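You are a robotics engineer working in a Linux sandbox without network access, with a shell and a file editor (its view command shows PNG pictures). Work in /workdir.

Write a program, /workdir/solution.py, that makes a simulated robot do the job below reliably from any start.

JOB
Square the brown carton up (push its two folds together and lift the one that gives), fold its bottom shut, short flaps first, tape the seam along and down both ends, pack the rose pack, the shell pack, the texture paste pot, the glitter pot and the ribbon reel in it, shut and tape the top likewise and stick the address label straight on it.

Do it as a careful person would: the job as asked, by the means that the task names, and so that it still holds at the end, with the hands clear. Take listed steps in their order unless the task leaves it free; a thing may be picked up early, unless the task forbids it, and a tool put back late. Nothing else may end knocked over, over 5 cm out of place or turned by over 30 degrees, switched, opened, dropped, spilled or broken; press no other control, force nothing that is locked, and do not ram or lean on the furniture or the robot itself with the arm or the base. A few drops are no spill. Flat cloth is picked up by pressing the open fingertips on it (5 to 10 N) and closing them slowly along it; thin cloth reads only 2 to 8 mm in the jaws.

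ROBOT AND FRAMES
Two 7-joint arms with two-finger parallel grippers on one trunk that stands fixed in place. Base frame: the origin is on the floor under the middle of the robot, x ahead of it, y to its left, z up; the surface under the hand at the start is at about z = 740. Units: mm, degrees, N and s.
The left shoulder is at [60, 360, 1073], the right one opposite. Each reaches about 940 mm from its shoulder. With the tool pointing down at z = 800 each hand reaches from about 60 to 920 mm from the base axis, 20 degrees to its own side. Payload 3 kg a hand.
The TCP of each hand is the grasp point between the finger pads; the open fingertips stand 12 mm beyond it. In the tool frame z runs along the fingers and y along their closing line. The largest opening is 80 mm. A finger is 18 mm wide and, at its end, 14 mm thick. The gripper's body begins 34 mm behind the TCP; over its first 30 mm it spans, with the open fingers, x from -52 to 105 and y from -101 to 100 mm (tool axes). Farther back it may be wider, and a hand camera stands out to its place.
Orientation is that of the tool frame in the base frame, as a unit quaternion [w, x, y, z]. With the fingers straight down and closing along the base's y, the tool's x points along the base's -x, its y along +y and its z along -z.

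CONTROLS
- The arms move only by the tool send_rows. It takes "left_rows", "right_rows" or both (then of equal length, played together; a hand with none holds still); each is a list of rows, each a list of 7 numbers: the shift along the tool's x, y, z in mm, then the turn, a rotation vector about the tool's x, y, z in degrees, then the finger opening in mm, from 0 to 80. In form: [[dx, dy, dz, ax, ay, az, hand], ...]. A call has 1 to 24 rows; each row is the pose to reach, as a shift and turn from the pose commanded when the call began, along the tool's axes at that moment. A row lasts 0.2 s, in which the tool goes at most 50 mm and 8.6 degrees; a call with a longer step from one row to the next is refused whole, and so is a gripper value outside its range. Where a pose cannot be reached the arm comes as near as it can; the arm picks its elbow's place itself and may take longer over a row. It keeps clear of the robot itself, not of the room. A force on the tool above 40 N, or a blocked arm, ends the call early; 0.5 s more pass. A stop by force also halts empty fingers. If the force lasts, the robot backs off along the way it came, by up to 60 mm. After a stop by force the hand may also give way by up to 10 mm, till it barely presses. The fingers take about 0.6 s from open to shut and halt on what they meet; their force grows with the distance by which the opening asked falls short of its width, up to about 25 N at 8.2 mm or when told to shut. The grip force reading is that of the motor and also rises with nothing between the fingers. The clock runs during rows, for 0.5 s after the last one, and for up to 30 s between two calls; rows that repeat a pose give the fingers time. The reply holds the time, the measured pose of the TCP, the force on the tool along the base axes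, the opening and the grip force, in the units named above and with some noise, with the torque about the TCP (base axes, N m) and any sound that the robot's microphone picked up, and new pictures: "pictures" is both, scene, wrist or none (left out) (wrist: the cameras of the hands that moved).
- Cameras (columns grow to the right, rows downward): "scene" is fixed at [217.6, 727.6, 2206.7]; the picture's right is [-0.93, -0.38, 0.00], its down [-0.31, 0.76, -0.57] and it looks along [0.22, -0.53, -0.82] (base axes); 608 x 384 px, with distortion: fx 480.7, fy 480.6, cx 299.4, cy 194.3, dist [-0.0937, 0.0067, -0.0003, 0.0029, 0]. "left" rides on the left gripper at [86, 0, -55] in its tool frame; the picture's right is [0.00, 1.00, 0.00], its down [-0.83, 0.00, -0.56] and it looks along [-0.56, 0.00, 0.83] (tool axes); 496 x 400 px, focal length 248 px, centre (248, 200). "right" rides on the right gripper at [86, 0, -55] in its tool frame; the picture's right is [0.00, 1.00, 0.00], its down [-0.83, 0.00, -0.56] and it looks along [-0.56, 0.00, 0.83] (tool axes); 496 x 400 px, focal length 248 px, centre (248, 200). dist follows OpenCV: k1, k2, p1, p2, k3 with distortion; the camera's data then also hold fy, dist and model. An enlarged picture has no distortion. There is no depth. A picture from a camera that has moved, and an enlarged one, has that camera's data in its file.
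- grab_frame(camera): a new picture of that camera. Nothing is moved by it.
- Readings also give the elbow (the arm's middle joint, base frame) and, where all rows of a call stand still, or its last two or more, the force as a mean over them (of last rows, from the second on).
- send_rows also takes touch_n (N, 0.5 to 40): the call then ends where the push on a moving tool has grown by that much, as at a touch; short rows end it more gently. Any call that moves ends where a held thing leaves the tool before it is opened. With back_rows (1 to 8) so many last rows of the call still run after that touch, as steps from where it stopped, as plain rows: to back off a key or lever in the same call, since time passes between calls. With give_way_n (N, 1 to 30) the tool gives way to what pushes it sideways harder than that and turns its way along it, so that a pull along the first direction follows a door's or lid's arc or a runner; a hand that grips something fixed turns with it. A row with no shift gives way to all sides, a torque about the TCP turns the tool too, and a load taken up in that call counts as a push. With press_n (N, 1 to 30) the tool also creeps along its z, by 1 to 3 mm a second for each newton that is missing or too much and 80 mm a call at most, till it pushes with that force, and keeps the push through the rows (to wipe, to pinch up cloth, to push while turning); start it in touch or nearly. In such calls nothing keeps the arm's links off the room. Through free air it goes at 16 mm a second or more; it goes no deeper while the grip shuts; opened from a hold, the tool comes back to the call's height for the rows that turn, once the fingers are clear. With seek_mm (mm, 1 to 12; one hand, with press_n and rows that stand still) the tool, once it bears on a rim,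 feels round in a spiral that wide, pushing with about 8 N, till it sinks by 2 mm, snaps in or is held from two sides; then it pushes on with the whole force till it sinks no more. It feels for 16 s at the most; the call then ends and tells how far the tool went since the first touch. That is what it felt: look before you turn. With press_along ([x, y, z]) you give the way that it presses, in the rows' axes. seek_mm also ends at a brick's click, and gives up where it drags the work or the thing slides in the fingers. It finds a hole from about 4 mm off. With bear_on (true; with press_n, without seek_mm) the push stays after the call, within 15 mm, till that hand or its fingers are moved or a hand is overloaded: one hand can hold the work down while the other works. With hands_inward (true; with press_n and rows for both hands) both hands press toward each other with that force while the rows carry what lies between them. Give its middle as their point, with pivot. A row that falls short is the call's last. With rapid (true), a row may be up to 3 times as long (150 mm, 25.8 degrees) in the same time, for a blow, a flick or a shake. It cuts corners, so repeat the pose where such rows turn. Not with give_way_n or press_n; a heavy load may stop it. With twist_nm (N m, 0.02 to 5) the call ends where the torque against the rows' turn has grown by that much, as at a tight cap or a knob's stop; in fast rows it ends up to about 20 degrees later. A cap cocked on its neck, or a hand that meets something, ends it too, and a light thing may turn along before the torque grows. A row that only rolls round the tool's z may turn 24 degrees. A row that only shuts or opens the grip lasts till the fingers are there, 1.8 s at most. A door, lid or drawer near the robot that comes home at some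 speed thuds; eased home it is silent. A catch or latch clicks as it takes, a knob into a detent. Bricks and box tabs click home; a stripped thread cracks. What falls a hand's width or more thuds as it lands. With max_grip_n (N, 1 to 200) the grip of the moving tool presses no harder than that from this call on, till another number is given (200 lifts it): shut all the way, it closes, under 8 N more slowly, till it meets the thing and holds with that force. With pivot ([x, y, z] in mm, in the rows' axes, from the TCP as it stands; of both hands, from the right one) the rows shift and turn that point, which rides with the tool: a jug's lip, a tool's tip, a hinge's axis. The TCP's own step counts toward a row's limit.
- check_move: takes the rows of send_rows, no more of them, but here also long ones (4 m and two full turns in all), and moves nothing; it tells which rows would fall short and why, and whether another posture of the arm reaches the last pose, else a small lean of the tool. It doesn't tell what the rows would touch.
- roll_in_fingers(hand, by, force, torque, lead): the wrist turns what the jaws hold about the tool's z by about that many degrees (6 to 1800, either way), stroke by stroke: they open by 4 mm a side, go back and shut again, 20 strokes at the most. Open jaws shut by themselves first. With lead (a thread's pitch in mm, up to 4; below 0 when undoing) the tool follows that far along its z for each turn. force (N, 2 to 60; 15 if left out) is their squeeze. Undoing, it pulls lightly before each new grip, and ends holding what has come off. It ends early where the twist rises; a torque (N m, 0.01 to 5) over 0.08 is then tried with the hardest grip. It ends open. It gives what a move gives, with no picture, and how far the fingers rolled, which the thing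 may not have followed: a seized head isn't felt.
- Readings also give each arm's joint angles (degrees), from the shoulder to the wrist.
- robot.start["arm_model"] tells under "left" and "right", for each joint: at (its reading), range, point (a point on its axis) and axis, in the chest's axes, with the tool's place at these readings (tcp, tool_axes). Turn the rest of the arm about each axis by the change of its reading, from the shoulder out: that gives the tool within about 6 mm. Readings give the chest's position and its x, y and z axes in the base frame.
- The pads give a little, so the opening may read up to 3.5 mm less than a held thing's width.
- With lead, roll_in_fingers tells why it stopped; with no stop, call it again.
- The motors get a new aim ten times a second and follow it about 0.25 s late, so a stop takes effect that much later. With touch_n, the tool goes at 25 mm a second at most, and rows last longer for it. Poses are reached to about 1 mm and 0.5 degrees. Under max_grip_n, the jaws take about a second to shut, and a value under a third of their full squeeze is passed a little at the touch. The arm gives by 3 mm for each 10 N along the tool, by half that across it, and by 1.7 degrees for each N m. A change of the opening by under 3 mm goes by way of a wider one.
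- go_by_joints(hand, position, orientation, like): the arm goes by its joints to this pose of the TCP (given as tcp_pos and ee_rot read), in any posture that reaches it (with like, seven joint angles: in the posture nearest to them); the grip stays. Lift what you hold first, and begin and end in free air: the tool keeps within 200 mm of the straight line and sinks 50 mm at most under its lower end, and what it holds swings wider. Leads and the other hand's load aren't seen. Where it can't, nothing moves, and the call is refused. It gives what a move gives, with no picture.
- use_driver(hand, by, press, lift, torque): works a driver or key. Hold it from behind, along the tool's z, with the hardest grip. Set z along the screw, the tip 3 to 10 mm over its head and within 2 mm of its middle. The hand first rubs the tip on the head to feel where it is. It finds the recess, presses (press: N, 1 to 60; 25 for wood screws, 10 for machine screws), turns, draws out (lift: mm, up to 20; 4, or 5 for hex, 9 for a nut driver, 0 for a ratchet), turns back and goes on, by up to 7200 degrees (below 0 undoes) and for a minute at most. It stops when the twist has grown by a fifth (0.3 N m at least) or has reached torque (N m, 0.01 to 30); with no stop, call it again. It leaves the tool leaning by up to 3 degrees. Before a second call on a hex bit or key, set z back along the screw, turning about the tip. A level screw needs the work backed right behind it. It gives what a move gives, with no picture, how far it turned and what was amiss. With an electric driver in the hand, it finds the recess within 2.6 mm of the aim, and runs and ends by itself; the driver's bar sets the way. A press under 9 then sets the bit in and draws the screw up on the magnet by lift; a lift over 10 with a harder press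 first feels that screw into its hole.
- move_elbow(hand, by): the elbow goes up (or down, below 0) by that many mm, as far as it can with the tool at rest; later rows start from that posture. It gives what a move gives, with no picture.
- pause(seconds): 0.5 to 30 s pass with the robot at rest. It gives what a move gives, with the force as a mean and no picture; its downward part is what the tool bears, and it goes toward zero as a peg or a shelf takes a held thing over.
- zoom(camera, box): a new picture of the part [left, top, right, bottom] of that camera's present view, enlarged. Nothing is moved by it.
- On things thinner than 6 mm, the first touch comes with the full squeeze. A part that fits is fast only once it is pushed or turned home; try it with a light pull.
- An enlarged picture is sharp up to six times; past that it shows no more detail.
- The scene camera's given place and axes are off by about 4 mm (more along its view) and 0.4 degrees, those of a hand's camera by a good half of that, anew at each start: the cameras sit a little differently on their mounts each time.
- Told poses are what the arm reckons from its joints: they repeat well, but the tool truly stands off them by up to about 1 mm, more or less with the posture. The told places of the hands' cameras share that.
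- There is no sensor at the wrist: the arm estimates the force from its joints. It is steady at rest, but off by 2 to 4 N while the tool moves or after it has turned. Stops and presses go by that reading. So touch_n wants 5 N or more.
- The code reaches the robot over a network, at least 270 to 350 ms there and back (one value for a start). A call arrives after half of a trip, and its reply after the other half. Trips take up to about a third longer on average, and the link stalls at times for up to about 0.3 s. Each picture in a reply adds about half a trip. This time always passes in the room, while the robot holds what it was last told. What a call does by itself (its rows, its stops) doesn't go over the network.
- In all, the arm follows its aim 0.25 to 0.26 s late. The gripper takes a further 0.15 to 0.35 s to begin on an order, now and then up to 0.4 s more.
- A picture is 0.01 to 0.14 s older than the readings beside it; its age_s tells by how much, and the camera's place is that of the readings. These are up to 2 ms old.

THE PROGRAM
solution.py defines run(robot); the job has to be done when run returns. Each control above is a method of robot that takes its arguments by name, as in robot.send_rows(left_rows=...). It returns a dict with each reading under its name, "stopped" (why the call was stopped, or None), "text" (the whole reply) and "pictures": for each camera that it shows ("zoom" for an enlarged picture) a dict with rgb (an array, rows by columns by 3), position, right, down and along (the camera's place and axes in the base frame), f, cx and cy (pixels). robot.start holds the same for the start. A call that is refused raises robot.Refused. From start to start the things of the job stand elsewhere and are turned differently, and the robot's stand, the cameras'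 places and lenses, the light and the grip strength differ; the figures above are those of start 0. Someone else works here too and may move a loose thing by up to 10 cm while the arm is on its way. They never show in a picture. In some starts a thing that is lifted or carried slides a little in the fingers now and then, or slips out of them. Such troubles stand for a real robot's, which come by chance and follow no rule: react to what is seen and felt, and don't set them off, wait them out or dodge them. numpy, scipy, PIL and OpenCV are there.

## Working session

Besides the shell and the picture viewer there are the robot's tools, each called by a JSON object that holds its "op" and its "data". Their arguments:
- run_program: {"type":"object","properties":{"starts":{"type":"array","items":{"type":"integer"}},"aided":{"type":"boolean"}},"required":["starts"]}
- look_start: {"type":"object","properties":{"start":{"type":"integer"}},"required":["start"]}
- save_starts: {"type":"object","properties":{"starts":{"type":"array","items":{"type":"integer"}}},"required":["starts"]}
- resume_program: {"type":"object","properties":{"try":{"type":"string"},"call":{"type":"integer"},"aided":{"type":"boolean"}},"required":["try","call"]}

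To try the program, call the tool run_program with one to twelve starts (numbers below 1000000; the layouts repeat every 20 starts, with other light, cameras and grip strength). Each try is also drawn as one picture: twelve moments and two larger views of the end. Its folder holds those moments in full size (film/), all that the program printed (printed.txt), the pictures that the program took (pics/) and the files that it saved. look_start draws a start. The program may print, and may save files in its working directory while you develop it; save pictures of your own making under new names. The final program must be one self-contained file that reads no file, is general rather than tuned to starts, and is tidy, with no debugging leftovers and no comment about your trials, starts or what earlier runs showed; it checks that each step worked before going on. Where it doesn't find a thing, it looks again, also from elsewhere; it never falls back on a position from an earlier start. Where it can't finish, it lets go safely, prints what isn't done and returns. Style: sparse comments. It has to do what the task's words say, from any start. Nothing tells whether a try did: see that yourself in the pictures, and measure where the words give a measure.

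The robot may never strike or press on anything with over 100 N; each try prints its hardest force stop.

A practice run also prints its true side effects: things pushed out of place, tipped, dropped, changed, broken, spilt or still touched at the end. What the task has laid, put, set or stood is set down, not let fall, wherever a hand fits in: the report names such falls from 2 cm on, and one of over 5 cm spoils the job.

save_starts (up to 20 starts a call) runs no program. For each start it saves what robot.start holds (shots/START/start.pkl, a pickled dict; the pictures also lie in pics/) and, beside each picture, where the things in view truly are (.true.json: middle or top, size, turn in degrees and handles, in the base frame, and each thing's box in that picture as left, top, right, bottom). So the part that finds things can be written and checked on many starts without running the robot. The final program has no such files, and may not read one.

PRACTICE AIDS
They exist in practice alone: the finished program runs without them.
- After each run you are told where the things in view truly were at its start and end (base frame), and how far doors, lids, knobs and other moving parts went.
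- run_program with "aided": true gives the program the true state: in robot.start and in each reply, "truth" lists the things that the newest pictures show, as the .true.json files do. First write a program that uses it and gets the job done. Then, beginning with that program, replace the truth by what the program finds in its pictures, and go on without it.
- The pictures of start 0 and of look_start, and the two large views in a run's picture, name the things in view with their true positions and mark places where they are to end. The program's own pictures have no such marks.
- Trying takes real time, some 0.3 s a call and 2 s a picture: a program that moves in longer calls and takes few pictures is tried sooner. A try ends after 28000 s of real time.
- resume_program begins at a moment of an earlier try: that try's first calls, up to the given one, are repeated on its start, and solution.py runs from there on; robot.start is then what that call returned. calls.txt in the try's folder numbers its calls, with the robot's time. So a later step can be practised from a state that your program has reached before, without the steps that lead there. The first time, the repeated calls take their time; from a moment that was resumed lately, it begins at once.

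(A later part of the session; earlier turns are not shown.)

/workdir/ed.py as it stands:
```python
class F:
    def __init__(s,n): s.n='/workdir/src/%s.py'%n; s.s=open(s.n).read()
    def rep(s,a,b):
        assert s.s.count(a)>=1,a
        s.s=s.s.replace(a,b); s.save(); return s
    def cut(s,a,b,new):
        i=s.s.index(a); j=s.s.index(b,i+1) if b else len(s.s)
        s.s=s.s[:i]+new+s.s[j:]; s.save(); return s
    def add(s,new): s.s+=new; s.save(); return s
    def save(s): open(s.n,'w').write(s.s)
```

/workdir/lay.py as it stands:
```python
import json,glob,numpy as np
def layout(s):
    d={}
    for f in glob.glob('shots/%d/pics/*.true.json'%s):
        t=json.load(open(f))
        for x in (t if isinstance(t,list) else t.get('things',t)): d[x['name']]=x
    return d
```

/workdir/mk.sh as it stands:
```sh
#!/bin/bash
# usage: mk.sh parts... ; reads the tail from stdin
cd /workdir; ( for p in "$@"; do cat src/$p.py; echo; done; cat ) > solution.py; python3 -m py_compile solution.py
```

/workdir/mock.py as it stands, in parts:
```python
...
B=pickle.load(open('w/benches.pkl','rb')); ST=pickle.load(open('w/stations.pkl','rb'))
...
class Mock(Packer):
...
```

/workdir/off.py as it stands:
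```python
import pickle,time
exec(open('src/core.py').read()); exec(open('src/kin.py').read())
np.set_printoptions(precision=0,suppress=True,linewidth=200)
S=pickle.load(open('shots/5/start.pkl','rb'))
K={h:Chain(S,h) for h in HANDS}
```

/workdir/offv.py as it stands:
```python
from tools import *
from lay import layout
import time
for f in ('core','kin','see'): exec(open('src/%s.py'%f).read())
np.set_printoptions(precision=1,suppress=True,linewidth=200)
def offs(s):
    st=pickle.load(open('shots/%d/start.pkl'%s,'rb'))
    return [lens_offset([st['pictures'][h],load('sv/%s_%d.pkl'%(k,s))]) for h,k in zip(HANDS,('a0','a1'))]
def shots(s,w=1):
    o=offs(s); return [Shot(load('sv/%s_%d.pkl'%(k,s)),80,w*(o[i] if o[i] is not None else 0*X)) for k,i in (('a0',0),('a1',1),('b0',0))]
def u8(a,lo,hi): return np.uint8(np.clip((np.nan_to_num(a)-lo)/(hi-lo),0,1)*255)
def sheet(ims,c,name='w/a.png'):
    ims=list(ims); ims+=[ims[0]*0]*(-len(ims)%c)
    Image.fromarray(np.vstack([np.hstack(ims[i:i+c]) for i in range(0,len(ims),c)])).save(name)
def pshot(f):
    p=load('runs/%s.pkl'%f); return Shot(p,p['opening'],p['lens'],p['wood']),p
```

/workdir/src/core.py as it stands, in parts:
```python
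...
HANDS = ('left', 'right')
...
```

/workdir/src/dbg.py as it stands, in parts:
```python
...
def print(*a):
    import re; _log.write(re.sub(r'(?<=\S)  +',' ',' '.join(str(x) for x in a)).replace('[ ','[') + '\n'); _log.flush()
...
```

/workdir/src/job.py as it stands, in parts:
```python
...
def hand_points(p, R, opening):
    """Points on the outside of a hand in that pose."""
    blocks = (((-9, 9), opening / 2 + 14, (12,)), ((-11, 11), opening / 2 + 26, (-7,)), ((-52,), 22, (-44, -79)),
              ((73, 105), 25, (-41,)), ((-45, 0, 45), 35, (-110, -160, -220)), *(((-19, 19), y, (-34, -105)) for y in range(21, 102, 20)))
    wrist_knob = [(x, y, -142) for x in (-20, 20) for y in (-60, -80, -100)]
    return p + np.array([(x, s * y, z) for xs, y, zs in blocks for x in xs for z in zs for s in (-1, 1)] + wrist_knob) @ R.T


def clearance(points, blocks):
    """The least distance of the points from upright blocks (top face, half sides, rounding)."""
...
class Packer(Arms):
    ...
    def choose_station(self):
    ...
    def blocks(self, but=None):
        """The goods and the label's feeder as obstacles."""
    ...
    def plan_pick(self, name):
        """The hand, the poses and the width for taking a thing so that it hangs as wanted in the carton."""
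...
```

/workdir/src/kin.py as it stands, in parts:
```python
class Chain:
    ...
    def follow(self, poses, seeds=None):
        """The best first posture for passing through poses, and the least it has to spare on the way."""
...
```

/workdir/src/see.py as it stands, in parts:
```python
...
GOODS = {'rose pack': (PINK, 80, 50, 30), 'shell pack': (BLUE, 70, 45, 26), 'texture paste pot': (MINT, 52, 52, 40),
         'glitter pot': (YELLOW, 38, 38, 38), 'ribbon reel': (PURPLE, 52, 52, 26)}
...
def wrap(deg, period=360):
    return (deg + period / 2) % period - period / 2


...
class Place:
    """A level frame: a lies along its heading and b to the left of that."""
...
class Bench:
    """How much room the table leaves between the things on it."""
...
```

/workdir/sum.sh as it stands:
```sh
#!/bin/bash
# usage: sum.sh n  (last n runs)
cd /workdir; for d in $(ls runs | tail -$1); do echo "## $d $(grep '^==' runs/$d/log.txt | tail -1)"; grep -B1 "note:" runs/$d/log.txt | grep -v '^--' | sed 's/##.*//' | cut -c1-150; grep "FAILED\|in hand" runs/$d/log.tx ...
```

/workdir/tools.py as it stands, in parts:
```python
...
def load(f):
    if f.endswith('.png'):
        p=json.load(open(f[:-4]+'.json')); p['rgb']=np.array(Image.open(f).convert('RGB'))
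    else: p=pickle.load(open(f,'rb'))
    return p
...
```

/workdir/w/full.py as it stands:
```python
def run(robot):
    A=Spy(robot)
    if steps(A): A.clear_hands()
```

View /workdir/w/scenes.png

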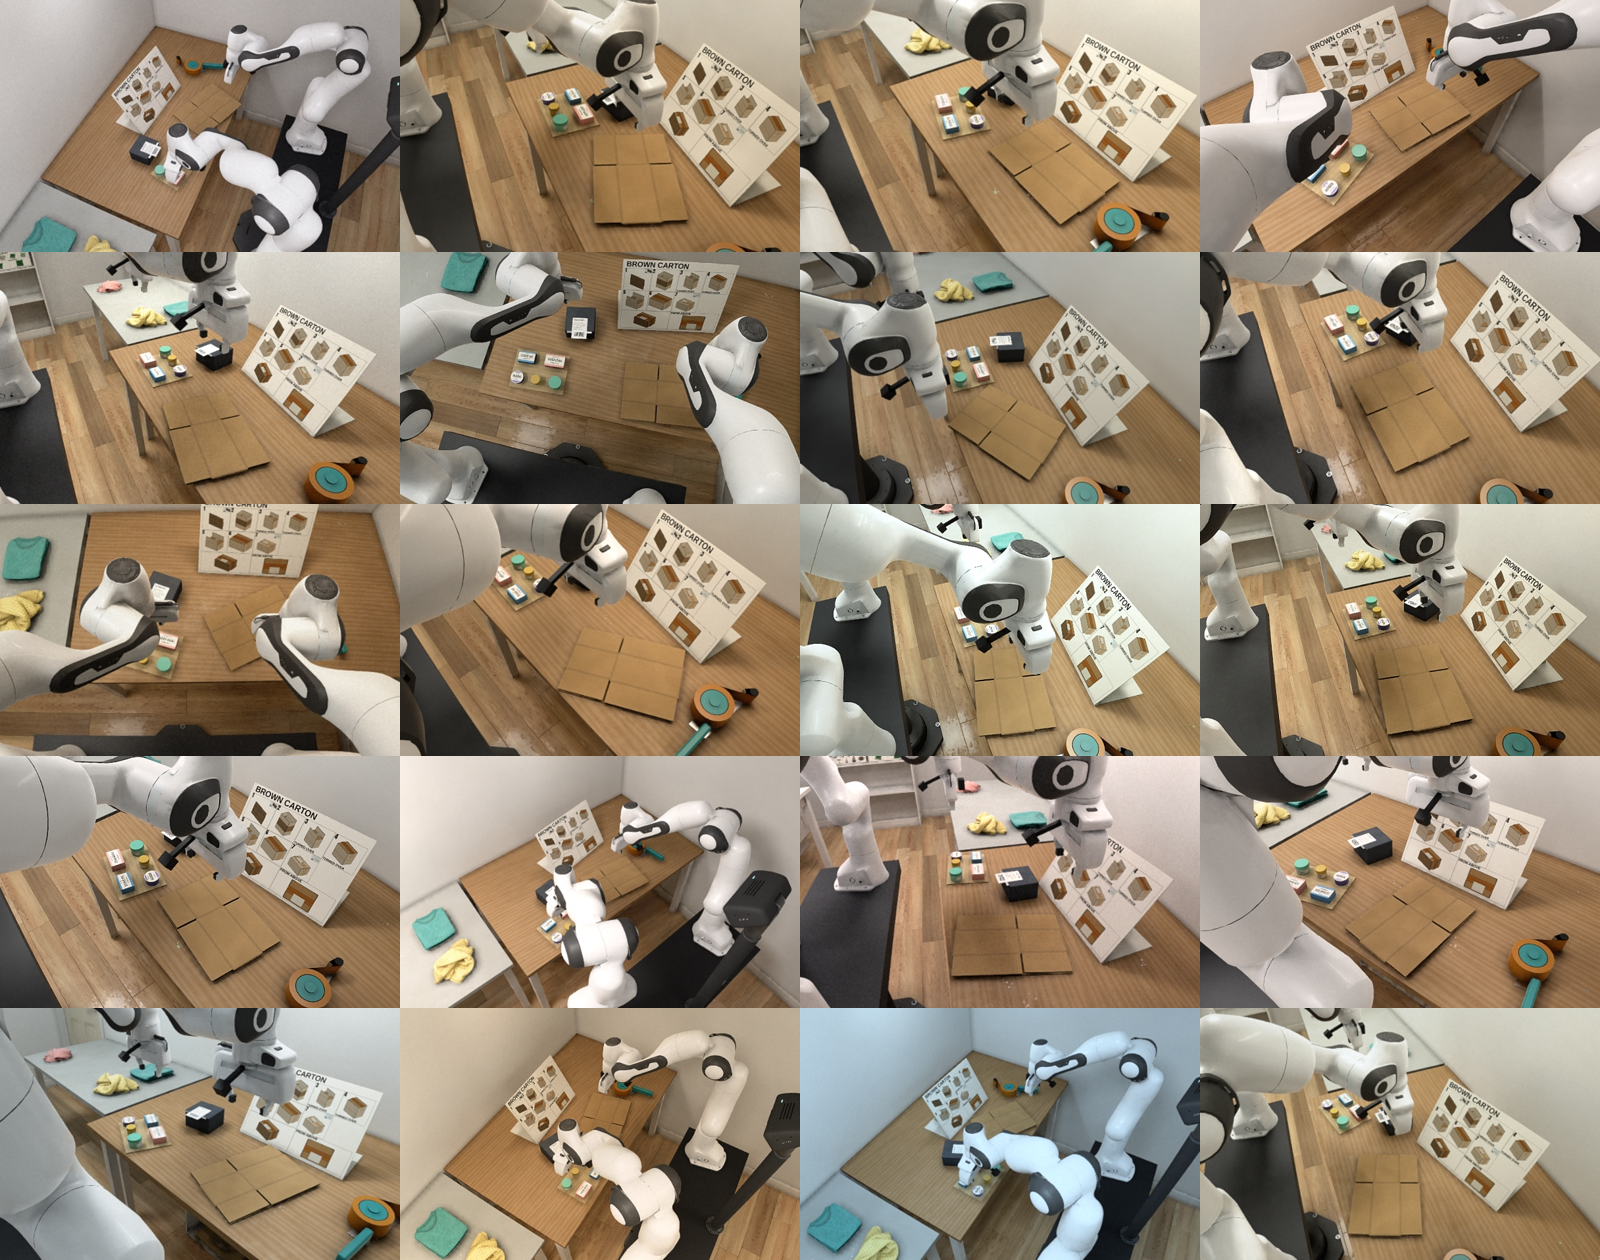

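```bash
cd /workdir && python3 - <<'E'
from ed import F
F('job').rep('''            for extra, hands in ((0, HANDS[:1]), (3, HANDS[1:])) if top.mid[1] > 200 else ((0, HANDS),):
                options.append((cost + extra, hands, p, R, width))
        for _, hands, p, R, width in sorted(options, key=lambda o: o[0]):''','''            options += [(cost, near_hands, 12, p, R, width), (cost + 3, HANDS, 8, p, R, width)]
        for _, hands, margin, p, R, width in sorted(options, key=lambda o: o[0]):''').rep('''                if spare > 8:
                    return h, poses''','''                if spare > margin:
                    return h, poses''').rep('''        top, options = self.things[name], []
''','''        top, options = self.things[name], []
        near_hands = ('left',) if top.mid[1] > 200 else HANDS
''')
E
python3 - <<'E'
exec(open('mock.py').read())
for n in range(20):
    A=Mock(); b=A.bench=Bench.__new__(Bench); b.__dict__=B[n]
    A.things={k:Place(v[0],wrap(v[1],180),v[0][2]) for k,v in ST[n]['tops'].items() if v}
    A.box=A.choose_station(); o=[]
    for name in GOODS:
        if name not in A.things: continue
        t=time.time(); h,poses,w=A.plan_pick(name)
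        o.append('%s%d/%d/c%d/%.0fs'%(h[0].upper(),A.things[name].mid[1],A.chain[h].follow(poses)[1],min(99,clearance(hand_points(*poses[2],w+14),A.blocks(name))),time.time()-t))
        del A.things[name]
    print(n,' '.join(o))
E
./mk.sh core kin see job dbg spy < w/full.py
```

```text
0 R124/19/c10/0s R7/19/c6/0s R127/9/c14/3s R51/25/c16/0s R-28/13/c22/0s
1 R86/11/c8/0s L206/19/c14/0s R73/30/c50/0s R151/24/c21/0s L232/24/c94/0s
2 R189/25/c15/0s L74/16/c6/0s L185/17/c25/0s R109/26/c28/0s R34/25/c39/0s
3 R-11/23/c8/0s R103/25/c6/0s R-59/13/c29/0s R16/23/c41/0s R91/21/c99/0s
4 L288/22/c16/0s L169/18/c13/0s L302/19/c31/0s L224/22/c25/0s L146/23/c28/0s
5 R109/18/c16/0s L229/19/c13/0s L85/20/c29/0s R164/25/c24/0s L244/17/c99/0s
6 R-32/16/c6/4s R86/15/c3/4s R-44/12/c23/1s R35/25/c21/0s R115/20/c68/0s
7 L238/23/c16/0s L118/19/c15/0s L264/20/c23/0s L185/23/c20/0s R107/22/c99/0s
8 R27/25/c7/0s R141/12/c12/3s R34/36/c46/0s R110/28/c32/0s R187/19/c99/0s
9 L378/23/c15/0s L258/19/c13/0s L392/20/c31/0s L313/23/c24/0s L235/17/c99/0s
10 R109/18/c16/0s R-11/34/c6/0s R129/17/c22/0s R50/21/c16/0s R-28/24/c31/0s
11 L223/22/c16/0s L103/17/c6/0s L239/18/c48/0s L160/21/c29/0s R81/28/c39/0s
12 L224/22/c15/0s L109/17/c13/0s L220/18/c27/0s L144/22/c26/0s R68/29/c56/0s
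13 R144/14/c9/3s L264/18/c13/0s L114/19/c29/0s L192/22/c24/0s L272/22/c96/0s
14 L275/22/c7/0s L394/18/c13/0s L266/12/c28/0s L344/14/c16/2s L424/16/c99/0s
15 R128/14/c16/0s R13/31/c13/0s R172/23/c23/0s R96/32/c24/0s R20/18/c22/0s
16 R135/26/c8/0s L244/19/c14/0s R156/24/c39/0s L225/18/c26/0s L300/23/c99/0s
17 R168/20/c15/0s R47/28/c6/0s L185/16/c29/0s L106/19/c26/0s R26/27/c18/0s
18 R4/19/c5/0s R124/16/c6/7s R-11/34/c51/0s R67/27/c33/0s R148/29/c87/0s
19 L225/23/c7/0s L342/18/c14/0s R184/23/c45/0s L259/12/c35/2s L338/12/c99/2s
```

{"op": "run_program", "data": {"starts": [219,235,230,220], "aided": true}}

```text
start 219: the program ran to its end; ended at 1024 s after 405 calls; force stops 0; side effects: rose pack was let fall 3 cm into its place; shell pack was let fall 2 cm into its place; glitter pot was let fall 4 cm into its place; picture: runs/081_start219/film.png
truly, at the start (base frame, mm): brown carton middle [503.0, -135.0, 742.0], turned -112.0 degrees; rose pack middle [496.0, 225.0, 761.0], turned 105.0 degrees; brown carton inside top [462.0, -118.0, 813.0], turned -112.0 degrees; shell pack middle [465.0, 341.0, 759.0], turned 105.0 degrees; texture paste pot middle [414.0, 183.0, 766.0], turned 105.0 degrees; glitter pot middle [393.0, 260.0, 765.0], turned 105.0 degrees; ribbon reel middle [373.0, 338.0, 759.0], turned 105.0 degrees; address label middle [597.0, 108.0, 815.0], turned -88.0 degrees; brown carton left top flap middle [591.0, -138.0, 748.0], turned to 0.0 degrees (shut 90.0, open 0.0); brown carton front top flap middle [583.0, -168.0, 742.0], turned to 0.0 degrees (shut 90.0, open 0.0); brown carton left wall middle [514.0, -107.0, 748.0], turned to 2.0 degrees (shut 90.0, open 0.0); brown carton back top flap middle [529.0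, -297.0, 751.0], turned to 0.0 degrees (shut 90.0, open 0.0); brown carton back wall middle [450.0, -264.0, 751.0], turned to 178.0 degrees (shut 90.0, open 0.0); order board middle [437.0, 272.0, 743.0], turned 105.0 degrees; brown carton left bottom flap middle [438.0, -75.0, 748.0], turned to 0.0 degrees (shut 90.0, open 0.0); brown carton front bottom flap middle [423.0, -102.0, 742.0], turned to 0.0 degrees (shut 90.0, open 0.0)
truly, at the end (base frame, mm): brown carton middle [564.0, -295.0, 792.0], turned -165.0 degrees; address label middle [535.0, -194.0, 845.0], turned -75.0 degrees; teal tape gun middle [547.0, -564.0, 769.0], turned 16.0 degrees; order board middle [437.0, 272.0, 743.0], turned 105.0 degrees; brown carton right top flap middle [478.0, -241.0, 839.0], turned to 89.9 degrees (shut 90.0, open 0.0); brown carton front top flap middle [555.0, -260.0, 843.0], turned to 90.2 degrees (shut 90.0, open 0.0); brown carton right wall middle [444.0, -251.0, 792.0], turned to 87.6 degrees (shut 90.0, open 0.0); brown carton back top flap middle [531.0, -192.0, 843.0], turned to 90.2 degrees (shut 90.0, open 0.0)
truly, parts that move: brown carton left top flap turns from 90 (shut) to 0 (open) degrees: 0 at the start, -0.4 to 110.4 on the way, 89.9 at the end; brown carton front top flap turns from 90 (shut) to 0 (open) degrees: 0 at the start, -97.8 to 90.3 on the way, 90.2 at the end; brown carton left wall turns from 90 (shut) to 0 (open) degrees: 2 at the start, 2 to 135 on the way, 87.6 at the end; brown carton back top flap turns from 90 (shut) to 0 (open) degrees: 0 at the start, -96.8 to 90.3 on the way, 90.2 at the end; brown carton back wall turns from 90 (shut) to 0 (open) degrees: 178 at the start, 45 to 178 on the way, 92.4 at the end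; brown carton left bottom flap turns from 90 (shut) to 0 (open) degrees: 0 at the start, 0 to 112.8 on the way, 89.7 at the end; brown carton front bottom flap turns from 90 (shut) to 0 (open) degrees: 0 at the start, -0.8 to 90.3 on the way, 90 at the end; brown carton back bottom flap turns from 90 (shut) to 0 (open) degrees: 0 at the start, -1.7 to 90.3 on the way, 90 at the end

start 235: the program ran to its end; ended at 1080 s after 444 calls; force stops 0; side effects: rose pack was let fall 3 cm into its place; shell pack was let fall 3 cm into its place; picture: runs/081_start235/film.png
truly, at the start (base frame, mm): rose pack middle [358.0, 129.0, 761.0], turned -74.0 degrees; brown carton inside top [563.0, -240.0, 813.0], turned 174.0 degrees; shell pack middle [392.0, 14.0, 759.0], turned -74.0 degrees; texture paste pot middle [439.0, 173.0, 766.0], turned -74.0 degrees; glitter pot middle [462.0, 97.0, 765.0], turned -74.0 degrees; ribbon reel middle [484.0, 20.0, 759.0], turned -74.0 degrees; address label middle [643.0, 65.0, 815.0], turned -110.0 degrees; order board middle [418.0, 84.0, 743.0], turned -74.0 degrees; brown carton back top flap middle [410.0, -355.0, 751.0], turned to 0.0 degrees (shut 90.0, open 0.0); label feeder middle [679.0, 52.0, 777.0], turned -110.0 degrees; brown carton front top flap middle [549.0, -371.0, 742.0], turned to 0.0 degrees (shut 90.0, open 0.0); brown carton left top flap middle [579.0, -370.0, 748.0], turned to 0.0 degrees (shut 90.0, open 0.0); brown carton back wall middle [419.0, -270.0, 751.0], turned to 178.0 degrees (shut 90.0, open 0.0); brown carton right top flap middle [380.0, -348.0, 744.0], turned to -0.0 degrees (shut 90.0, open 0.0); brown carton left wall middle [588.0, -288.0, 748.0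], turned to 2.0 degrees (shut 90.0, open 0.0); brown carton back bottom flap middle [429.0, -184.0, 751.0], turned to 0.0 degrees (shut 90.0, open 0.0)
truly, at the end (base frame, mm): brown carton middle [557.0, -317.0, 792.0], turned -167.0 degrees; address label middle [534.0, -214.0, 845.0], turned -75.0 degrees; teal tape gun middle [503.0, -637.0, 769.0], turned 6.0 degrees; brown carton right top flap middle [474.0, -261.0, 839.0], turned to 89.9 degrees (shut 90.0, open 0.0); brown carton front top flap middle [549.0, -282.0, 843.0], turned to 90.2 degrees (shut 90.0, open 0.0); brown carton right wall middle [439.0, -270.0, 792.0], turned to 87.7 degrees (shut 90.0, open 0.0); brown carton back top flap middle [528.0, -213.0, 843.0], turned to 90.2 degrees (shut 90.0, open 0.0); brown carton left top flap middle [603.0, -234.0, 839.0], turned to 89.9 degrees (shut 90.0, open 0.0)
truly, parts that move: brown carton back top flap turns from 90 (shut) to 0 (open) degrees: 0 at the start, -97.7 to 90.3 on the way, 90.2 at the end; brown carton front top flap turns from 90 (shut) to 0 (open) degrees: 0 at the start, -98.5 to 90.3 on the way, 90.2 at the end; brown carton left top flap turns from 90 (shut) to 0 (open) degrees: 0 at the start, -1.1 to 110.5 on the way, 89.9 at the end; brown carton back wall turns from 90 (shut) to 0 (open) degrees: 178 at the start, 45 to 178 on the way, 92.3 at the end; brown carton right top flap turns from 90 (shut) to 0 (open) degrees: -0 at the start, -0 to 109.1 on the way, 89.9 at the end; brown carton left wall turns from 90 (shut) to 0 (open) degrees: 2 at the start, 2 to 135 on the way, 87.7 at the end; brown carton back bottom flap turns from 90 (shut) to 0 (open) degrees: 0 at the start, -1.5 to 90.3 on the way, 90 at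 the end; brown carton left bottom flap turns from 90 (shut) to 0 (open) degrees: 0 at the start, 0 to 112.8 on the way, 89.7 at the end

start 230: the program ran to its end; ended at 1029 s after 433 calls; force stops 0; side effects: none; picture: runs/081_start230/film.png
truly, at the start (base frame, mm): brown carton middle [552.0, -224.0, 742.0], turned -104.0 degrees; rose pack middle [474.0, 108.0, 761.0], turned -90.0 degrees; brown carton inside top [509.0, -213.0, 813.0], turned -104.0 degrees; shell pack middle [475.0, -12.0, 759.0], turned -90.0 degrees; texture paste pot middle [564.0, 128.0, 766.0], turned -90.0 degrees; glitter pot middle [564.0, 48.0, 765.0], turned -90.0 degrees; ribbon reel middle [565.0, -32.0, 759.0], turned -90.0 degrees; address label middle [674.0, 60.0, 815.0], turned -73.0 degrees; brown carton back bottom flap middle [435.0, -339.0, 751.0], turned to 0.0 degrees (shut 90.0, open 0.0); brown carton back wall middle [518.0, -360.0, 751.0], turned to 178.0 degrees (shut 90.0, open 0.0); label feeder middle [711.0, 71.0, 777.0], turned -73.0 degrees; brown carton back top flap middle [602.0, -381.0, 751.0], turned to 0.0 degrees (shut 90.0, open 0.0); brown carton front bottom flap middle [469.0, -203.0, 742.0], turned to 0.0 degrees (shut 90.0, open 0.0); brown carton left bottom flap middle [480.0, -175.0, 748.0], turned to 0.0 degrees (shut 90.0, open 0.0); brown carton left wall middle [560.0, -195.0, 748.0], turned to 2.0 degrees (shut 90.0, open 0.0); order board middle [519.0, 48.0, 743.0], turned -90.0 degrees
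truly, at the end (base frame, mm): brown carton middle [577.0, -336.0, 792.0], turned -168.0 degrees; address label middle [554.0, -234.0, 845.0], turned -77.0 degrees; brown carton right top flap middle [494.0, -280.0, 839.0], turned to 89.9 degrees (shut 90.0, open 0.0); brown carton front top flap middle [569.0, -302.0, 843.0], turned to 90.2 degrees (shut 90.0, open 0.0); brown carton right wall middle [459.0, -288.0, 792.0], turned to 87.6 degrees (shut 90.0, open 0.0); brown carton back top flap middle [548.0, -232.0, 843.0], turned to 90.2 degrees (shut 90.0, open 0.0); teal tape gun middle [614.0, -587.0, 769.0], turned -3.0 degrees; brown carton left top flap middle [624.0, -254.0, 839.0], turned to 89.9 degrees (shut 90.0, open 0.0)
truly, parts that move: brown carton back bottom flap turns from 90 (shut) to 0 (open) degrees: 0 at the start, -1.6 to 90.3 on the way, 90 at the end; brown carton back wall turns from 90 (shut) to 0 (open) degrees: 178 at the start, 45 to 178 on the way, 92.4 at the end; brown carton back top flap turns from 90 (shut) to 0 (open) degrees: 0 at the start, -98.1 to 90.3 on the way, 90.2 at the end; brown carton front bottom flap turns from 90 (shut) to 0 (open) degrees: 0 at the start, -0.4 to 90.3 on the way, 90 at the end; brown carton left bottom flap turns from 90 (shut) to 0 (open) degrees: 0 at the start, 0 to 112.7 on the way, 89.7 at the end; brown carton left wall turns from 90 (shut) to 0 (open) degrees: 2 at the start, 2 to 135 on the way, 87.6 at the end; brown carton front top flap turns from 90 (shut) to 0 (open) degrees: 0 at the start, -99 to 90.3 on the way, 90.2 at the end; brown carton left top flap turns from 90 (shut) to 0 (open) degrees: 0 at the start, -0.8 to 110.5 on the way, 89.9 at the end

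start 220: the program ran to its end; ended at 1132 s after 464 calls; force stops 0; side effects: rose pack was let fall 2 cm into its place; picture: runs/081_start220/film.png
truly, at the start (base frame, mm): brown carton middle [626.0, -282.0, 742.0], turned -112.0 degrees; rose pack middle [578.0, 127.0, 761.0], turned -101.0 degrees; brown carton inside top [585.0, -265.0, 813.0], turned -112.0 degrees; shell pack middle [556.0, 9.0, 759.0], turned -101.0 degrees; texture paste pot middle [670.0, 129.0, 766.0], turned -101.0 degrees; glitter pot middle [655.0, 51.0, 765.0], turned -101.0 degrees; ribbon reel middle [640.0, -28.0, 759.0], turned -101.0 degrees; address label middle [756.0, 55.0, 815.0], turned -91.0 degrees; brown carton back bottom flap middle [494.0, -379.0, 751.0], turned to 0.0 degrees (shut 90.0, open 0.0); order board middle [611.0, 59.0, 743.0], turned -101.0 degrees; label feeder middle [794.0, 55.0, 777.0], turned -91.0 degrees; brown carton front bottom flap middle [546.0, -249.0, 742.0], turned to 0.0 degrees (shut 90.0, open 0.0); brown carton back wall middle [574.0, -411.0, 751.0], turned to 178.0 degrees (shut 90.0, open 0.0); brown carton left bottom flap middle [561.0, -223.0, 748.0], turned to 0.0 degrees (shut 90.0, open 0.0); brown carton left wall middle [637.0, -254.0, 748.0], turned to 2.0 degrees (shut 90.0, open 0.0); brown carton back top flap middle [654.0, -444.0, 751.0], turned to 0.0 degrees (shut 90.0, open 0.0)
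truly, at the end (base frame, mm): brown carton middle [577.0, -341.0, 792.0], turned -166.0 degrees; address label middle [547.0, -239.0, 845.0], turned -78.0 degrees; brown carton right top flap middle [492.0, -286.0, 839.0], turned to 89.9 degrees (shut 90.0, open 0.0); brown carton front top flap middle [568.0, -306.0, 843.0], turned to 90.2 degrees (shut 90.0, open 0.0); brown carton right wall middle [458.0, -296.0, 792.0], turned to 87.6 degrees (shut 90.0, open 0.0); brown carton back top flap middle [546.0, -237.0, 843.0], turned to 90.2 degrees (shut 90.0, open 0.0); brown carton left top flap middle [622.0, -257.0, 839.0], turned to 89.8 degrees (shut 90.0, open 0.0)
truly, parts that move: brown carton back bottom flap turns from 90 (shut) to 0 (open) degrees: 0 at the start, -1.9 to 90.3 on the way, 90 at the end; brown carton front bottom flap turns from 90 (shut) to 0 (open) degrees: 0 at the start, -0.8 to 90.3 on the way, 90 at the end; brown carton back wall turns from 90 (shut) to 0 (open) degrees: 178 at the start, 45 to 178 on the way, 92.4 at the end; brown carton left bottom flap turns from 90 (shut) to 0 (open) degrees: 0 at the start, 0 to 111.8 on the way, 89.7 at the end; brown carton left wall turns from 90 (shut) to 0 (open) degrees: 2 at the start, 2 to 135 on the way, 87.6 at the end; brown carton back top flap turns from 90 (shut) to 0 (open) degrees: 0 at the start, -97.9 to 90.3 on the way, 90.2 at the end; brown carton front top flap turns from 90 (shut) to 0 (open) degrees: 0 at the start, -96.1 to 90.3 on the way, 90.2 at the end; brown carton left top flap turns from 90 (shut) to 0 (open) degrees: 0 at the start, -0.5 to 110.4 on the way, 89.8 at the end
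```

```bash
cd /workdir; ./sum.sh 4; python3 - runs/081* < tails.py; for r in 219 235 220 230; do echo $r; grep -A1 "stow:" runs/081_start$r/log.txt | grep -v '^--' | sed 's/##.*//' | awk '/stow/{z=$0; sub(/.*\| [lr] \[ */,"",z); split(z,a," "); if (a[3]+0<850) print}' | cut -c1-110; grep "moved" runs/081_start$r/log.txt | grep -v "gun\|label" | cut -c1-130; done
```

```text
## 081_start219 == label t=1018.8
  . 100 t248 tape/use_gun/take_gun:986 | r [530 -588 916] F[-3 0 2] w0.0 
   note: stopped in row 11 (right hand): the held thing left the tool; the commanded pose is now the measured one
    in hand ((0.9), (-0.3)) (array([-28.7, 16.8, 0.5]), 91) grip 36.8
    in hand ((1.1), (0.1)) (array([-28.4, 17.9, 1.2]), 91) grip 37.0
## 081_start220 == label t=1127.0
  . 215 t537 pack/take:1216 | r [561 41 955] F[1 -1 0] w20.6 
   note: stopped in row 8 (right hand): the held thing left the tool; the commanded pose is now the measured one
    in hand ((0.6), (1.6)) (array([-25.6, 17.5, 1.8]), 91) grip 40.1
    in hand ((0.0), (1.5)) (array([-26.4, 17.6, 1.4]), 90) grip 40.2
## 081_start230 == label t=1024.1
    in hand ((1.5), (0.0)) (array([-27.8, 17.6, 1.1]), 92) grip 26.1
    in hand ((0.2), (0.4)) (array([-28.2, 16.6, 0.2]), 90) grip 26.3
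## 081_start235 == label t=1074.4
    in hand ((-0.0), (0.1)) (array([-28.5, 16.8, 1.3]), 90) grip 41.1
    in hand ((0.8), (-1.3)) (array([-27.9, 17.3, -0.3]), 91) grip 40.9
219
  . 192 t492 pack/stow:1225 | l [498 -237 816] F[0 1 18] w48.5 
  . 193 t496 pack/stow:1228 | l [499 -238 823] F[2 1 2] w57.5 
  . 212 t542 pack/stow:1225 | l [595 -213 817] F[0 -1 14] w44.4 
  . 213 t545 pack/stow:1228 | l [595 -214 822] F[0 -1 2] w53.4 
  . 233 t589 pack/stow:1225 | l [595 -213 823] F[1 0 4] w50.8 
  . 234 t592 pack/stow:1228 | l [595 -213 825] F[1 0 0] w59.8 
  . 274 t684 pack/stow:1225 | l [538 -226 816] F[0 1 19] w50.4 
  . 275 t687 pack/stow:1228 | l [538 -227 822] F[1 1 1] w59.3 
    moved rose pack [496. 225. 761.] -> [505. -241. 762.] 13.0 0 [747.0, 777.0]
    moved shell pack [465. 341. 759.] -> [597. -216. 760.] 10.0 0 [747.0, 773.0]
    moved texture paste pot [414. 183. 766.] -> [598. -213. 793.] -153.0 0 [773.0, 813.0]
    moved glitter pot [393. 260. 765.] -> [490. -236. 796.] 165.0 0 [777.0, 815.0]
    moved ribbon reel [373. 338. 759.] -> [543. -227. 790.] -63.0 9 [772.0, 808.0]
    moved rose pack [505. -240. 762.] -> [501. -241. 762.] 12.0 0 [747.0, 777.0]
    moved glitter pot [490. -235. 796.] -> [486. -236. 796.] 165.0 0 [777.0, 815.0]
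    moved ribbon reel [543. -227. 790.] -> [538. -229. 790.] -63.0 0 [777.0, 803.0]
    moved glitter pot [486. -236. 796.] -> [485. -240. 796.] 166.0 0 [777.0, 815.0]
235
  . 200 t498 pack/stow:1225 | r [490 -258 814] F[-2 0 20] w48.3 
  . 201 t502 pack/stow:1228 | r [491 -256 821] F[-1 0 6] w57.4 
  . 226 t557 pack/stow:1225 | r [594 -237 815] F[0 0 15] w44.6 
  . 227 t560 pack/stow:1228 | r [595 -236 822] F[-1 -1 2] w53.6 
  . 250 t610 pack/stow:1225 | r [594 -238 824] F[-1 1 7] w51.0 
  . 251 t613 pack/stow:1228 | r [595 -238 825] F[1 2 1] w60.0 
  . 276 t667 pack/stow:1225 | r [492 -258 824] F[2 1 6] w36.6 
  . 277 t669 pack/stow:1228 | r [492 -258 825] F[-1 0 3] w45.8 
  . 313 t752 pack/stow:1225 | r [540 -247 814] F[-2 1 23] w50.4 
  . 314 t756 pack/stow:1228 | r [541 -247 822] F[-1 0 5] w59.4 
    moved rose pack [358. 129. 761.] -> [497. -256. 762.] -168.0 0 [747.0, 777.0]
    moved shell pack [392. 14. 759.] -> [596. -238. 760.] -171.0 0 [747.0, 773.0]
    moved texture paste pot [439. 173. 766.] -> [597. -238. 793.] 13.0 0 [773.0, 813.0]
    moved glitter pot [462. 97. 765.] -> [491. -259. 796.] -122.0 0 [777.0, 815.0]
    moved ribbon reel [484. 20. 759.] -> [435. 75. 759.] -72.0 0 [746.0, 772.0]
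    moved ribbon reel [435. 75. 759.] -> [545. -246. 789.] -105.0 7 [772.0, 806.0]
    moved glitter pot [492. -257. 796.] -> [488. -258. 796.] -122.0 0 [777.0, 815.0]
220
  . 192 t488 pack/stow:1225 | r [507 -282 813] F[0 -2 18] w48.4 
  . 193 t491 pack/stow:1228 | r [509 -281 820] F[-1 -1 4] w57.6 
  . 238 t586 pack/stow:1225 | r [610 -261 814] F[-4 0 18] w44.4 
  . 239 t589 pack/stow:1228 | r [612 -261 821] F[-2 0 4] w53.6 
  . 262 t644 pack/stow:1225 | r [611 -262 822] F[0 -1 3] w50.8 
  . 263 t647 pack/stow:1228 | r [611 -261 824] F[0 -2 0] w60.0 
  . 287 t699 pack/stow:1225 | r [507 -282 821] F[1 0 5] w36.4 
  . 288 t703 pack/stow:1228 | r [508 -281 824] F[-1 0 1] w45.6 
  . 333 t797 pack/stow:1225 | r [556 -273 814] F[-2 0 20] w50.0 
  . 334 t800 pack/stow:1228 | r [557 -273 821] F[-3 0 3] w59.0 
    moved rose pack [578. 127. 761.] -> [515. -280. 762.] -169.0 0 [747.0, 777.0]
    moved shell pack [556. 9. 759.] -> [558. 28. 759.] -107.0 0 [746.0, 772.0]
    moved shell pack [558. 28. 759.] -> [613. -266. 760.] -171.0 0 [747.0, 773.0]
    moved texture paste pot [670. 129. 766.] -> [616. -260. 793.] -75.0 0 [773.0, 813.0]
    moved glitter pot [655. 51. 765.] -> [505. -281. 796.] 58.0 0 [777.0, 815.0]
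    moved ribbon reel [640. -28. 759.] -> [560. -272. 789.] 75.0 8 [772.0, 807.0]
230
  . 183 t457 pack/stow:1225 | r [521 -272 813] F[-2 -2 19] w48.6 
  . 184 t460 pack/stow:1228 | r [522 -271 820] F[-2 -1 3] w57.7 
  . 208 t511 pack/stow:1225 | r [623 -253 814] F[-3 -1 19] w44.4 
  . 209 t514 pack/stow:1228 | r [624 -254 822] F[-2 1 4] w53.5 
  . 232 t562 pack/stow:1225 | r [623 -253 824] F[1 0 4] w50.8 
  . 233 t566 pack/stow:1228 | r [623 -253 826] F[1 -1 0] w59.8 
  . 257 t617 pack/stow:1225 | r [521 -273 822] F[0 0 4] w36.8 
  . 258 t620 pack/stow:1228 | r [522 -273 824] F[0 -1 1] w45.8 
  . 303 t711 pack/stow:1225 | r [565 -262 818] F[-2 1 11] w50.8 
  . 304 t715 pack/stow:1228 | r [566 -262 822] F[-1 -1 1] w59.5 
    moved rose pack [474. 108. 761.] -> [528. -269. 762.] -169.0 0 [747.0, 777.0]
    moved shell pack [475. -12. 759.] -> [623. -252. 760.] -168.0 0 [747.0, 773.0]
    moved texture paste pot [564. 128. 766.] -> [625. -254. 793.] -35.0 0 [773.0, 813.0]
    moved glitter pot [564. 50. 765.] -> [522. -274. 796.] 56.0 0 [777.0, 815.0]
    moved ribbon reel [565. -32. 759.] -> [572. -261. 789.] -154.0 8 [772.0, 806.0]
    moved shell pack [625. -251. 760.] -> [621. -252. 760.] -168.0 0 [747.0, 773.0]
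    moved glitter pot [524. -274. 796.] -> [519. -275. 796.] 57.0 0 [777.0, 815.0]
    moved rose pack [526. -270. 762.] -> [517. -274. 762.] -167.0 0 [747.0, 777.0]
    moved shell pack [621. -252. 760.] -> [613. -253. 760.] -166.0 0 [747.0, 773.0]
    moved texture paste pot [624. -254. 793.] -> [615. -255. 793.] -33.0 0 [773.0, 813.0]
    moved glitter pot [519. -275. 796.] -> [510. -279. 796.] 58.0 0 [777.0, 815.0]
    moved ribbon reel [571. -261. 789.] -> [563. -263. 789.] -151.0 7 [772.0, 806.0]
    moved glitter pot [511. -278. 796.] -> [507. -279. 796.] 58.0 0 [777.0, 815.0]Traceback (most recent call last):
  File "<stdin>", line 17, in <module>
IndexError: list index out of range
```

```bash
cd /workdir && awk '/^  \. /{n=$2} n>=238&&n<=257' runs/081_start219/log.txt | cut -c1-170; cat tails.py
```

```text
  . 238 t598 see_box/see_box/peer:702 | l [510 -223 1068] F[1 -2 -2] w79.8 ## l[51 40 1 60 3 82 51]537
  p30 left pack/see_spread/see_box/see_box
    moved texture paste pot [414. 183. 766.] -> [598. -213. 793.] -153.0 0 [773.0, 813.0]
     f0.90 true [550. -224. 792.] az -167 up -1.00 th 88 rb=90 kt=-49 ft=-50 ERR [-6.6 0.7] 0.3 skew 2.5
== paste t=597.7
  . 240 t602 hunt/peer/ready:171 | l [428 261 998] F[0 -3 -1] w79.8 ## l[25 -9 -12 138 4 75 12]482
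  p31 left pack/take/find/hunt
  . 242 t611 take/ready/jump:157 JUMP | l [368 285 1020] F[3 -2 -1] w79.8 ## l[63 -45 -44 155 -33 75 -181]499
  . 243 t613 pack/take:1208 | l [368 286 885] F[2 -3 -1] w79.8 ## l[70 -25 -61 163 -39 46 -181]364
  p32 left pack/take/feel
  . 245 t616 pack/take/feel:1188 | l [388 266 804] F[2 -3 -1] w0.0 ## l[59 9 -39 160 3 22 -208]280
  . 246 t618 pack/take/feel:1189 | l [388 266 797] F[0 0 0] w0.0 ## l[57 10 -36 160 5 21 -210]273
  . 247 t619 pack/take/feel:1192 | l [388 266 812] F[-1 0 -1] w0.0 ## l[59 6 -40 161 -1 23 -205]289
  . 248 t620 pack/take:1211 | l [395 260 810] F[-1 1 -1] w52.0 ## l[58 8 -38 159 2 24 -207]287
  . 249 t622 pack/take:1212 | l [394 260 784] F[0 0 2] w52.0 ## l[46 13 -25 158 5 19 -209]261
  . 250 t625 pack/take:1213 | l [395 260 784] F[1 1 2] w36.8 ## l[46 13 -25 158 5 19 -209]260
  . 251 t627 pack/take:1216 | l [396 260 1013] F[1 0 -1] w36.6 ## l[45 -28 -26 152 -17 65 -193]491
  . 252 t632 pack/stow:1223 | l [492 -235 1005] F[0 -1 0] w36.6 ## l[58 42 -10 66 16 78 -121]475
  . 253 t634 pack/stow:1224 | l [492 -235 860] F[1 0 1] w36.6 ## l[58 51 -9 72 18 63 -124]332
  . 254 t636 pack/stow:1225 | l [493 -236 855] F[0 -1 3] w36.6 ## l[58 51 -8 72 18 63 -124]326
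  . 255 t638 pack/stow:1228 | l [492 -235 855] F[1 -1 3] w45.5 ## l[58 51 -8 72 18 62 -124]328
  . 256 t639 pack/stow:1229 | l [488 -235 1002] F[0 0 -1] w45.5 ## l[59 42 -10 67 16 77 -120]473
  . 257 t641 see_box/peer/rise:683 | l [484 -236 1057] F[0 0 -1] w45.5 ## l[58 40 -9 61 15 84 -119]529
import sys,glob
exec(open('offv.py').read()); exec(open('src/job.py').read())
rows=[]
for r in sys.argv[1:]:
    ims=[]; txt=r+':'
    fs=sorted(glob.glob('runs/%s/p*.pkl'%r),key=lambda f:int(f.split('/p')[-1][:-4])); k=0
    for f in fs:
        p=load(f)
        if 'see_tape' in p['by']:
            sh,p=pshot(f[5:-4]); box=Place(p['near']['mid'],p['near']['deg'],TABLE); end=np.sign((sh.eye-box.mid)@box.a)
            H=ON_BOTTOM+(ON_FLAPS if p['step']=='tape1' else ON_BOTTOM)
            s,b=np.meshgrid(np.arange(-100,100,1.),np.arange(-80,80,1.),indexing='ij')
            P=box.mid+box.a*end*(HALF_LONG+1.75+np.minimum(s,0))[...,None]+box.b*b[...,None]+Z*(H-np.maximum(s,0))[...,None]
            t=sh.at(P); w=t[...,1]-t[...,2]; d=np.nanmedian(w[:,68:92],axis=1)-np.nanmedian(np.c_[w[:,20:42],w[:,118:140]],axis=1)
            txt+=' %s %s %dmm(%.2f)'%(p['step'],'far' if end>0 else 'near',10+(d[110:]>.2).sum(),np.median(d[114:136]))
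            sh.tone=np.float32(p['rgb']); ims.append(np.uint8(np.nan_to_num(sh.at(P))))
    sh,p=pshot(fs[-1][5:-4]); box=Place(p['near']['mid'],p['near']['deg'],TABLE)
    if p['step']=='label':
        bx=find_box(sh,box,110,(201,145,2),105,(105,105)); l=find_label(sh,box.at(z=105),130)
        if bx and l: txt+=' label %s %.1f deg'%(np.c_[bx.a,bx.b].T@(l.mid-bx.mid),wrap(l.deg-bx.deg,180)); box=bx
    s,b=np.meshgrid(np.arange(-100,100,1.)*1.15,np.arange(-80,80,1.)*1.15,indexing='ij')
    sh.tone=np.float32(p['rgb']); last=np.uint8(np.nan_to_num(sh.at(box.at(z=105)+s[...,None]*box.a+b[...,None]*box.b)))
    ims=ims[-4:]; rows+=ims+[last*0]*(4-len(ims))+[last]; print(txt)
k=.68; sheet([cv2.resize(i,None,fx=k,fy=k,interpolation=cv2.INTER_AREA) for i in rows],10 if len(rows)>5 else 5)
```

```bash
cd /workdir && grep "ERR" runs/081_start219/log.txt | tail -14 | cut -c1-140; grep -n "def tell" -A16 src/dbg.py; python3 - <<'E'
exec(open('offv.py').read())
ims=[load('runs/081_start219/p%d.pkl'%k)['rgb'] for k in (30,33)]
sheet(ims,2)
p=load('runs/081_start219/p30.pkl')
for x in p['truth']:
    if 'flap' in x['name'] or 'wall' in x['name']: print({k:v for k,v in x.items() if k in('name','centre','foot_top_z','angle','turned','joint')})
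E
grep -n "def sheet" -A6 offv.py
```

```text
     f1.10 true [551. -224. 792.] az -168 up -1.00 th 88 lb=90 ERR [-1.9 0. ] 0.1 skew 2.5
     f0.94 true [551. -224. 792.] az -167 up -1.00 th 88 lb=90 kt=-49 ft=-50 ERR [-1.2 -0.1] -0.2 skew 2.5
     f0.92 true [550. -224. 792.] az -167 up -1.00 th 88 rb=90 kt=-49 ft=-50 ERR [-5.8 0.4] -0.1 skew 2.0
     f0.91 true [550. -224. 792.] az -167 up -1.00 th 88 rb=90 kt=-49 ft=-50 ERR [-7.4 0.6] 0.4 skew 2.0
     f0.90 true [550. -224. 792.] az -167 up -1.00 th 88 rb=90 kt=-49 ft=-50 ERR [-6.6 0.7] 0.3 skew 2.5
     f0.85 true [550. -223. 792.] az -167 up -1.00 th 88 rb=90 kt=-49 ft=-50 ERR [-6.2 1. ] 0.4 skew 2.0
     f0.90 true [550. -223. 792.] az -167 up -1.00 th 88 rb=90 kt=-49 ft=-50 ERR [-6.6 0.4] 0.4 skew 2.0
     f0.97 true [550. -223. 792.] az -167 up -1.00 th 88 lb=90 kt=-49 ft=-50 ERR [-0.8 0.1] -0.1 skew 2.5
     f1.10 true [550. -223. 792.] az -167 up -1.00 th 88 lb=90 kt=-5 ft=-4 ERR [-2.9 0.6] -0.0 skew 2.5
     f1.04 true [550. -223. 792.] az -167 up -1.00 th 88 lb=90 kt=-5 lt=57 ft=-4 ERR [-0.9 0.4] 0.3 skew 2.0
     f0.95 true [547. -224. 792.] az -168 up -1.00 th 88 lb=90 kt=-5 lt=57 rt=58 ft=-4 ERR [-0.4 0.4] 0.1 skew 2.0
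     f0.75 true [545. -226. 792.] az -165 up -1.00 th 88 kb=90 rb=90 kt=90 lt=90 rt=90 ft=90 ERR [-0.3 0.2] 0.3 skew 1.5
     f0.79 true [545. -225. 792.] az -165 up -1.00 th 88 lb=90 kt=90 lt=90 rt=90 ft=90 ERR [-0.8 -0.3] -0.1 skew 2.5
     f0.78 true [543. -226. 792.] az -165 up -1.00 th 88 lb=90 kt=90 lt=90 rt=90 ft=90 ERR [-0.6 0.4] 0.4 skew 2.0
118:def tell(r,tag='',box=None):
119-    if not r.get('truth') or wall(r) is None: return
120-    s=' '.join('%s=%.0f'%(''.join(w[0] if w!='back' else 'k' for w in x['name'].split()[2:-1]),x['now']) for x in sorted(r['truth'],key=lambda x:x['name'][::-1]) if 'flap' in x['name'] and abs(x['now'])>1.5)
121-    c,R,th=carton_truth(r); az=np.degrees(np.arctan2(R[1,0],R[0,0]))
122-    print('    ',tag,'true',c.round(),'az %.0f'%az,'up %.2f'%R[2,2],'th %.0f'%th,s.replace('kb=90 lb=90 rb=90 fb=90','B'),'' if box is None else 'ERR %s %.1f skew %.1f'%((box.mid-c)[:2],wrap(box.deg-az,180),box.skew))
{'name': 'brown carton right top flap', 'centre': [451.0, -246.0, 875.0]}
{'name': 'brown carton back top flap', 'centre': [526.0, -127.0, 866.0]}
{'name': 'brown carton front top flap', 'centre': [575.0, -319.0, 866.0]}
{'name': 'brown carton left top flap', 'centre': [649.0, -201.0, 875.0]}
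{'name': 'brown carton right wall', 'centre': [451.0, -246.0, 792.0]}
{'name': 'brown carton back wall', 'centre': [532.0, -154.0, 792.0]}
{'name': 'brown carton left wall', 'centre': [649.0, -201.0, 792.0]}
{'name': 'brown carton right bottom flap', 'centre': [485.0, -236.0, 745.0]}
12:def sheet(ims,c,name='w/a.png'):
13-    ims=list(ims); ims+=[ims[0]*0]*(-len(ims)%c)
14-    Image.fromarray(np.vstack([np.hstack(ims[i:i+c]) for i in range(0,len(ims),c)])).save(name)
15-def pshot(f):
16-    p=load('runs/%s.pkl'%f); return Shot(p,p['opening'],p['lens'],p['wood']),p
```

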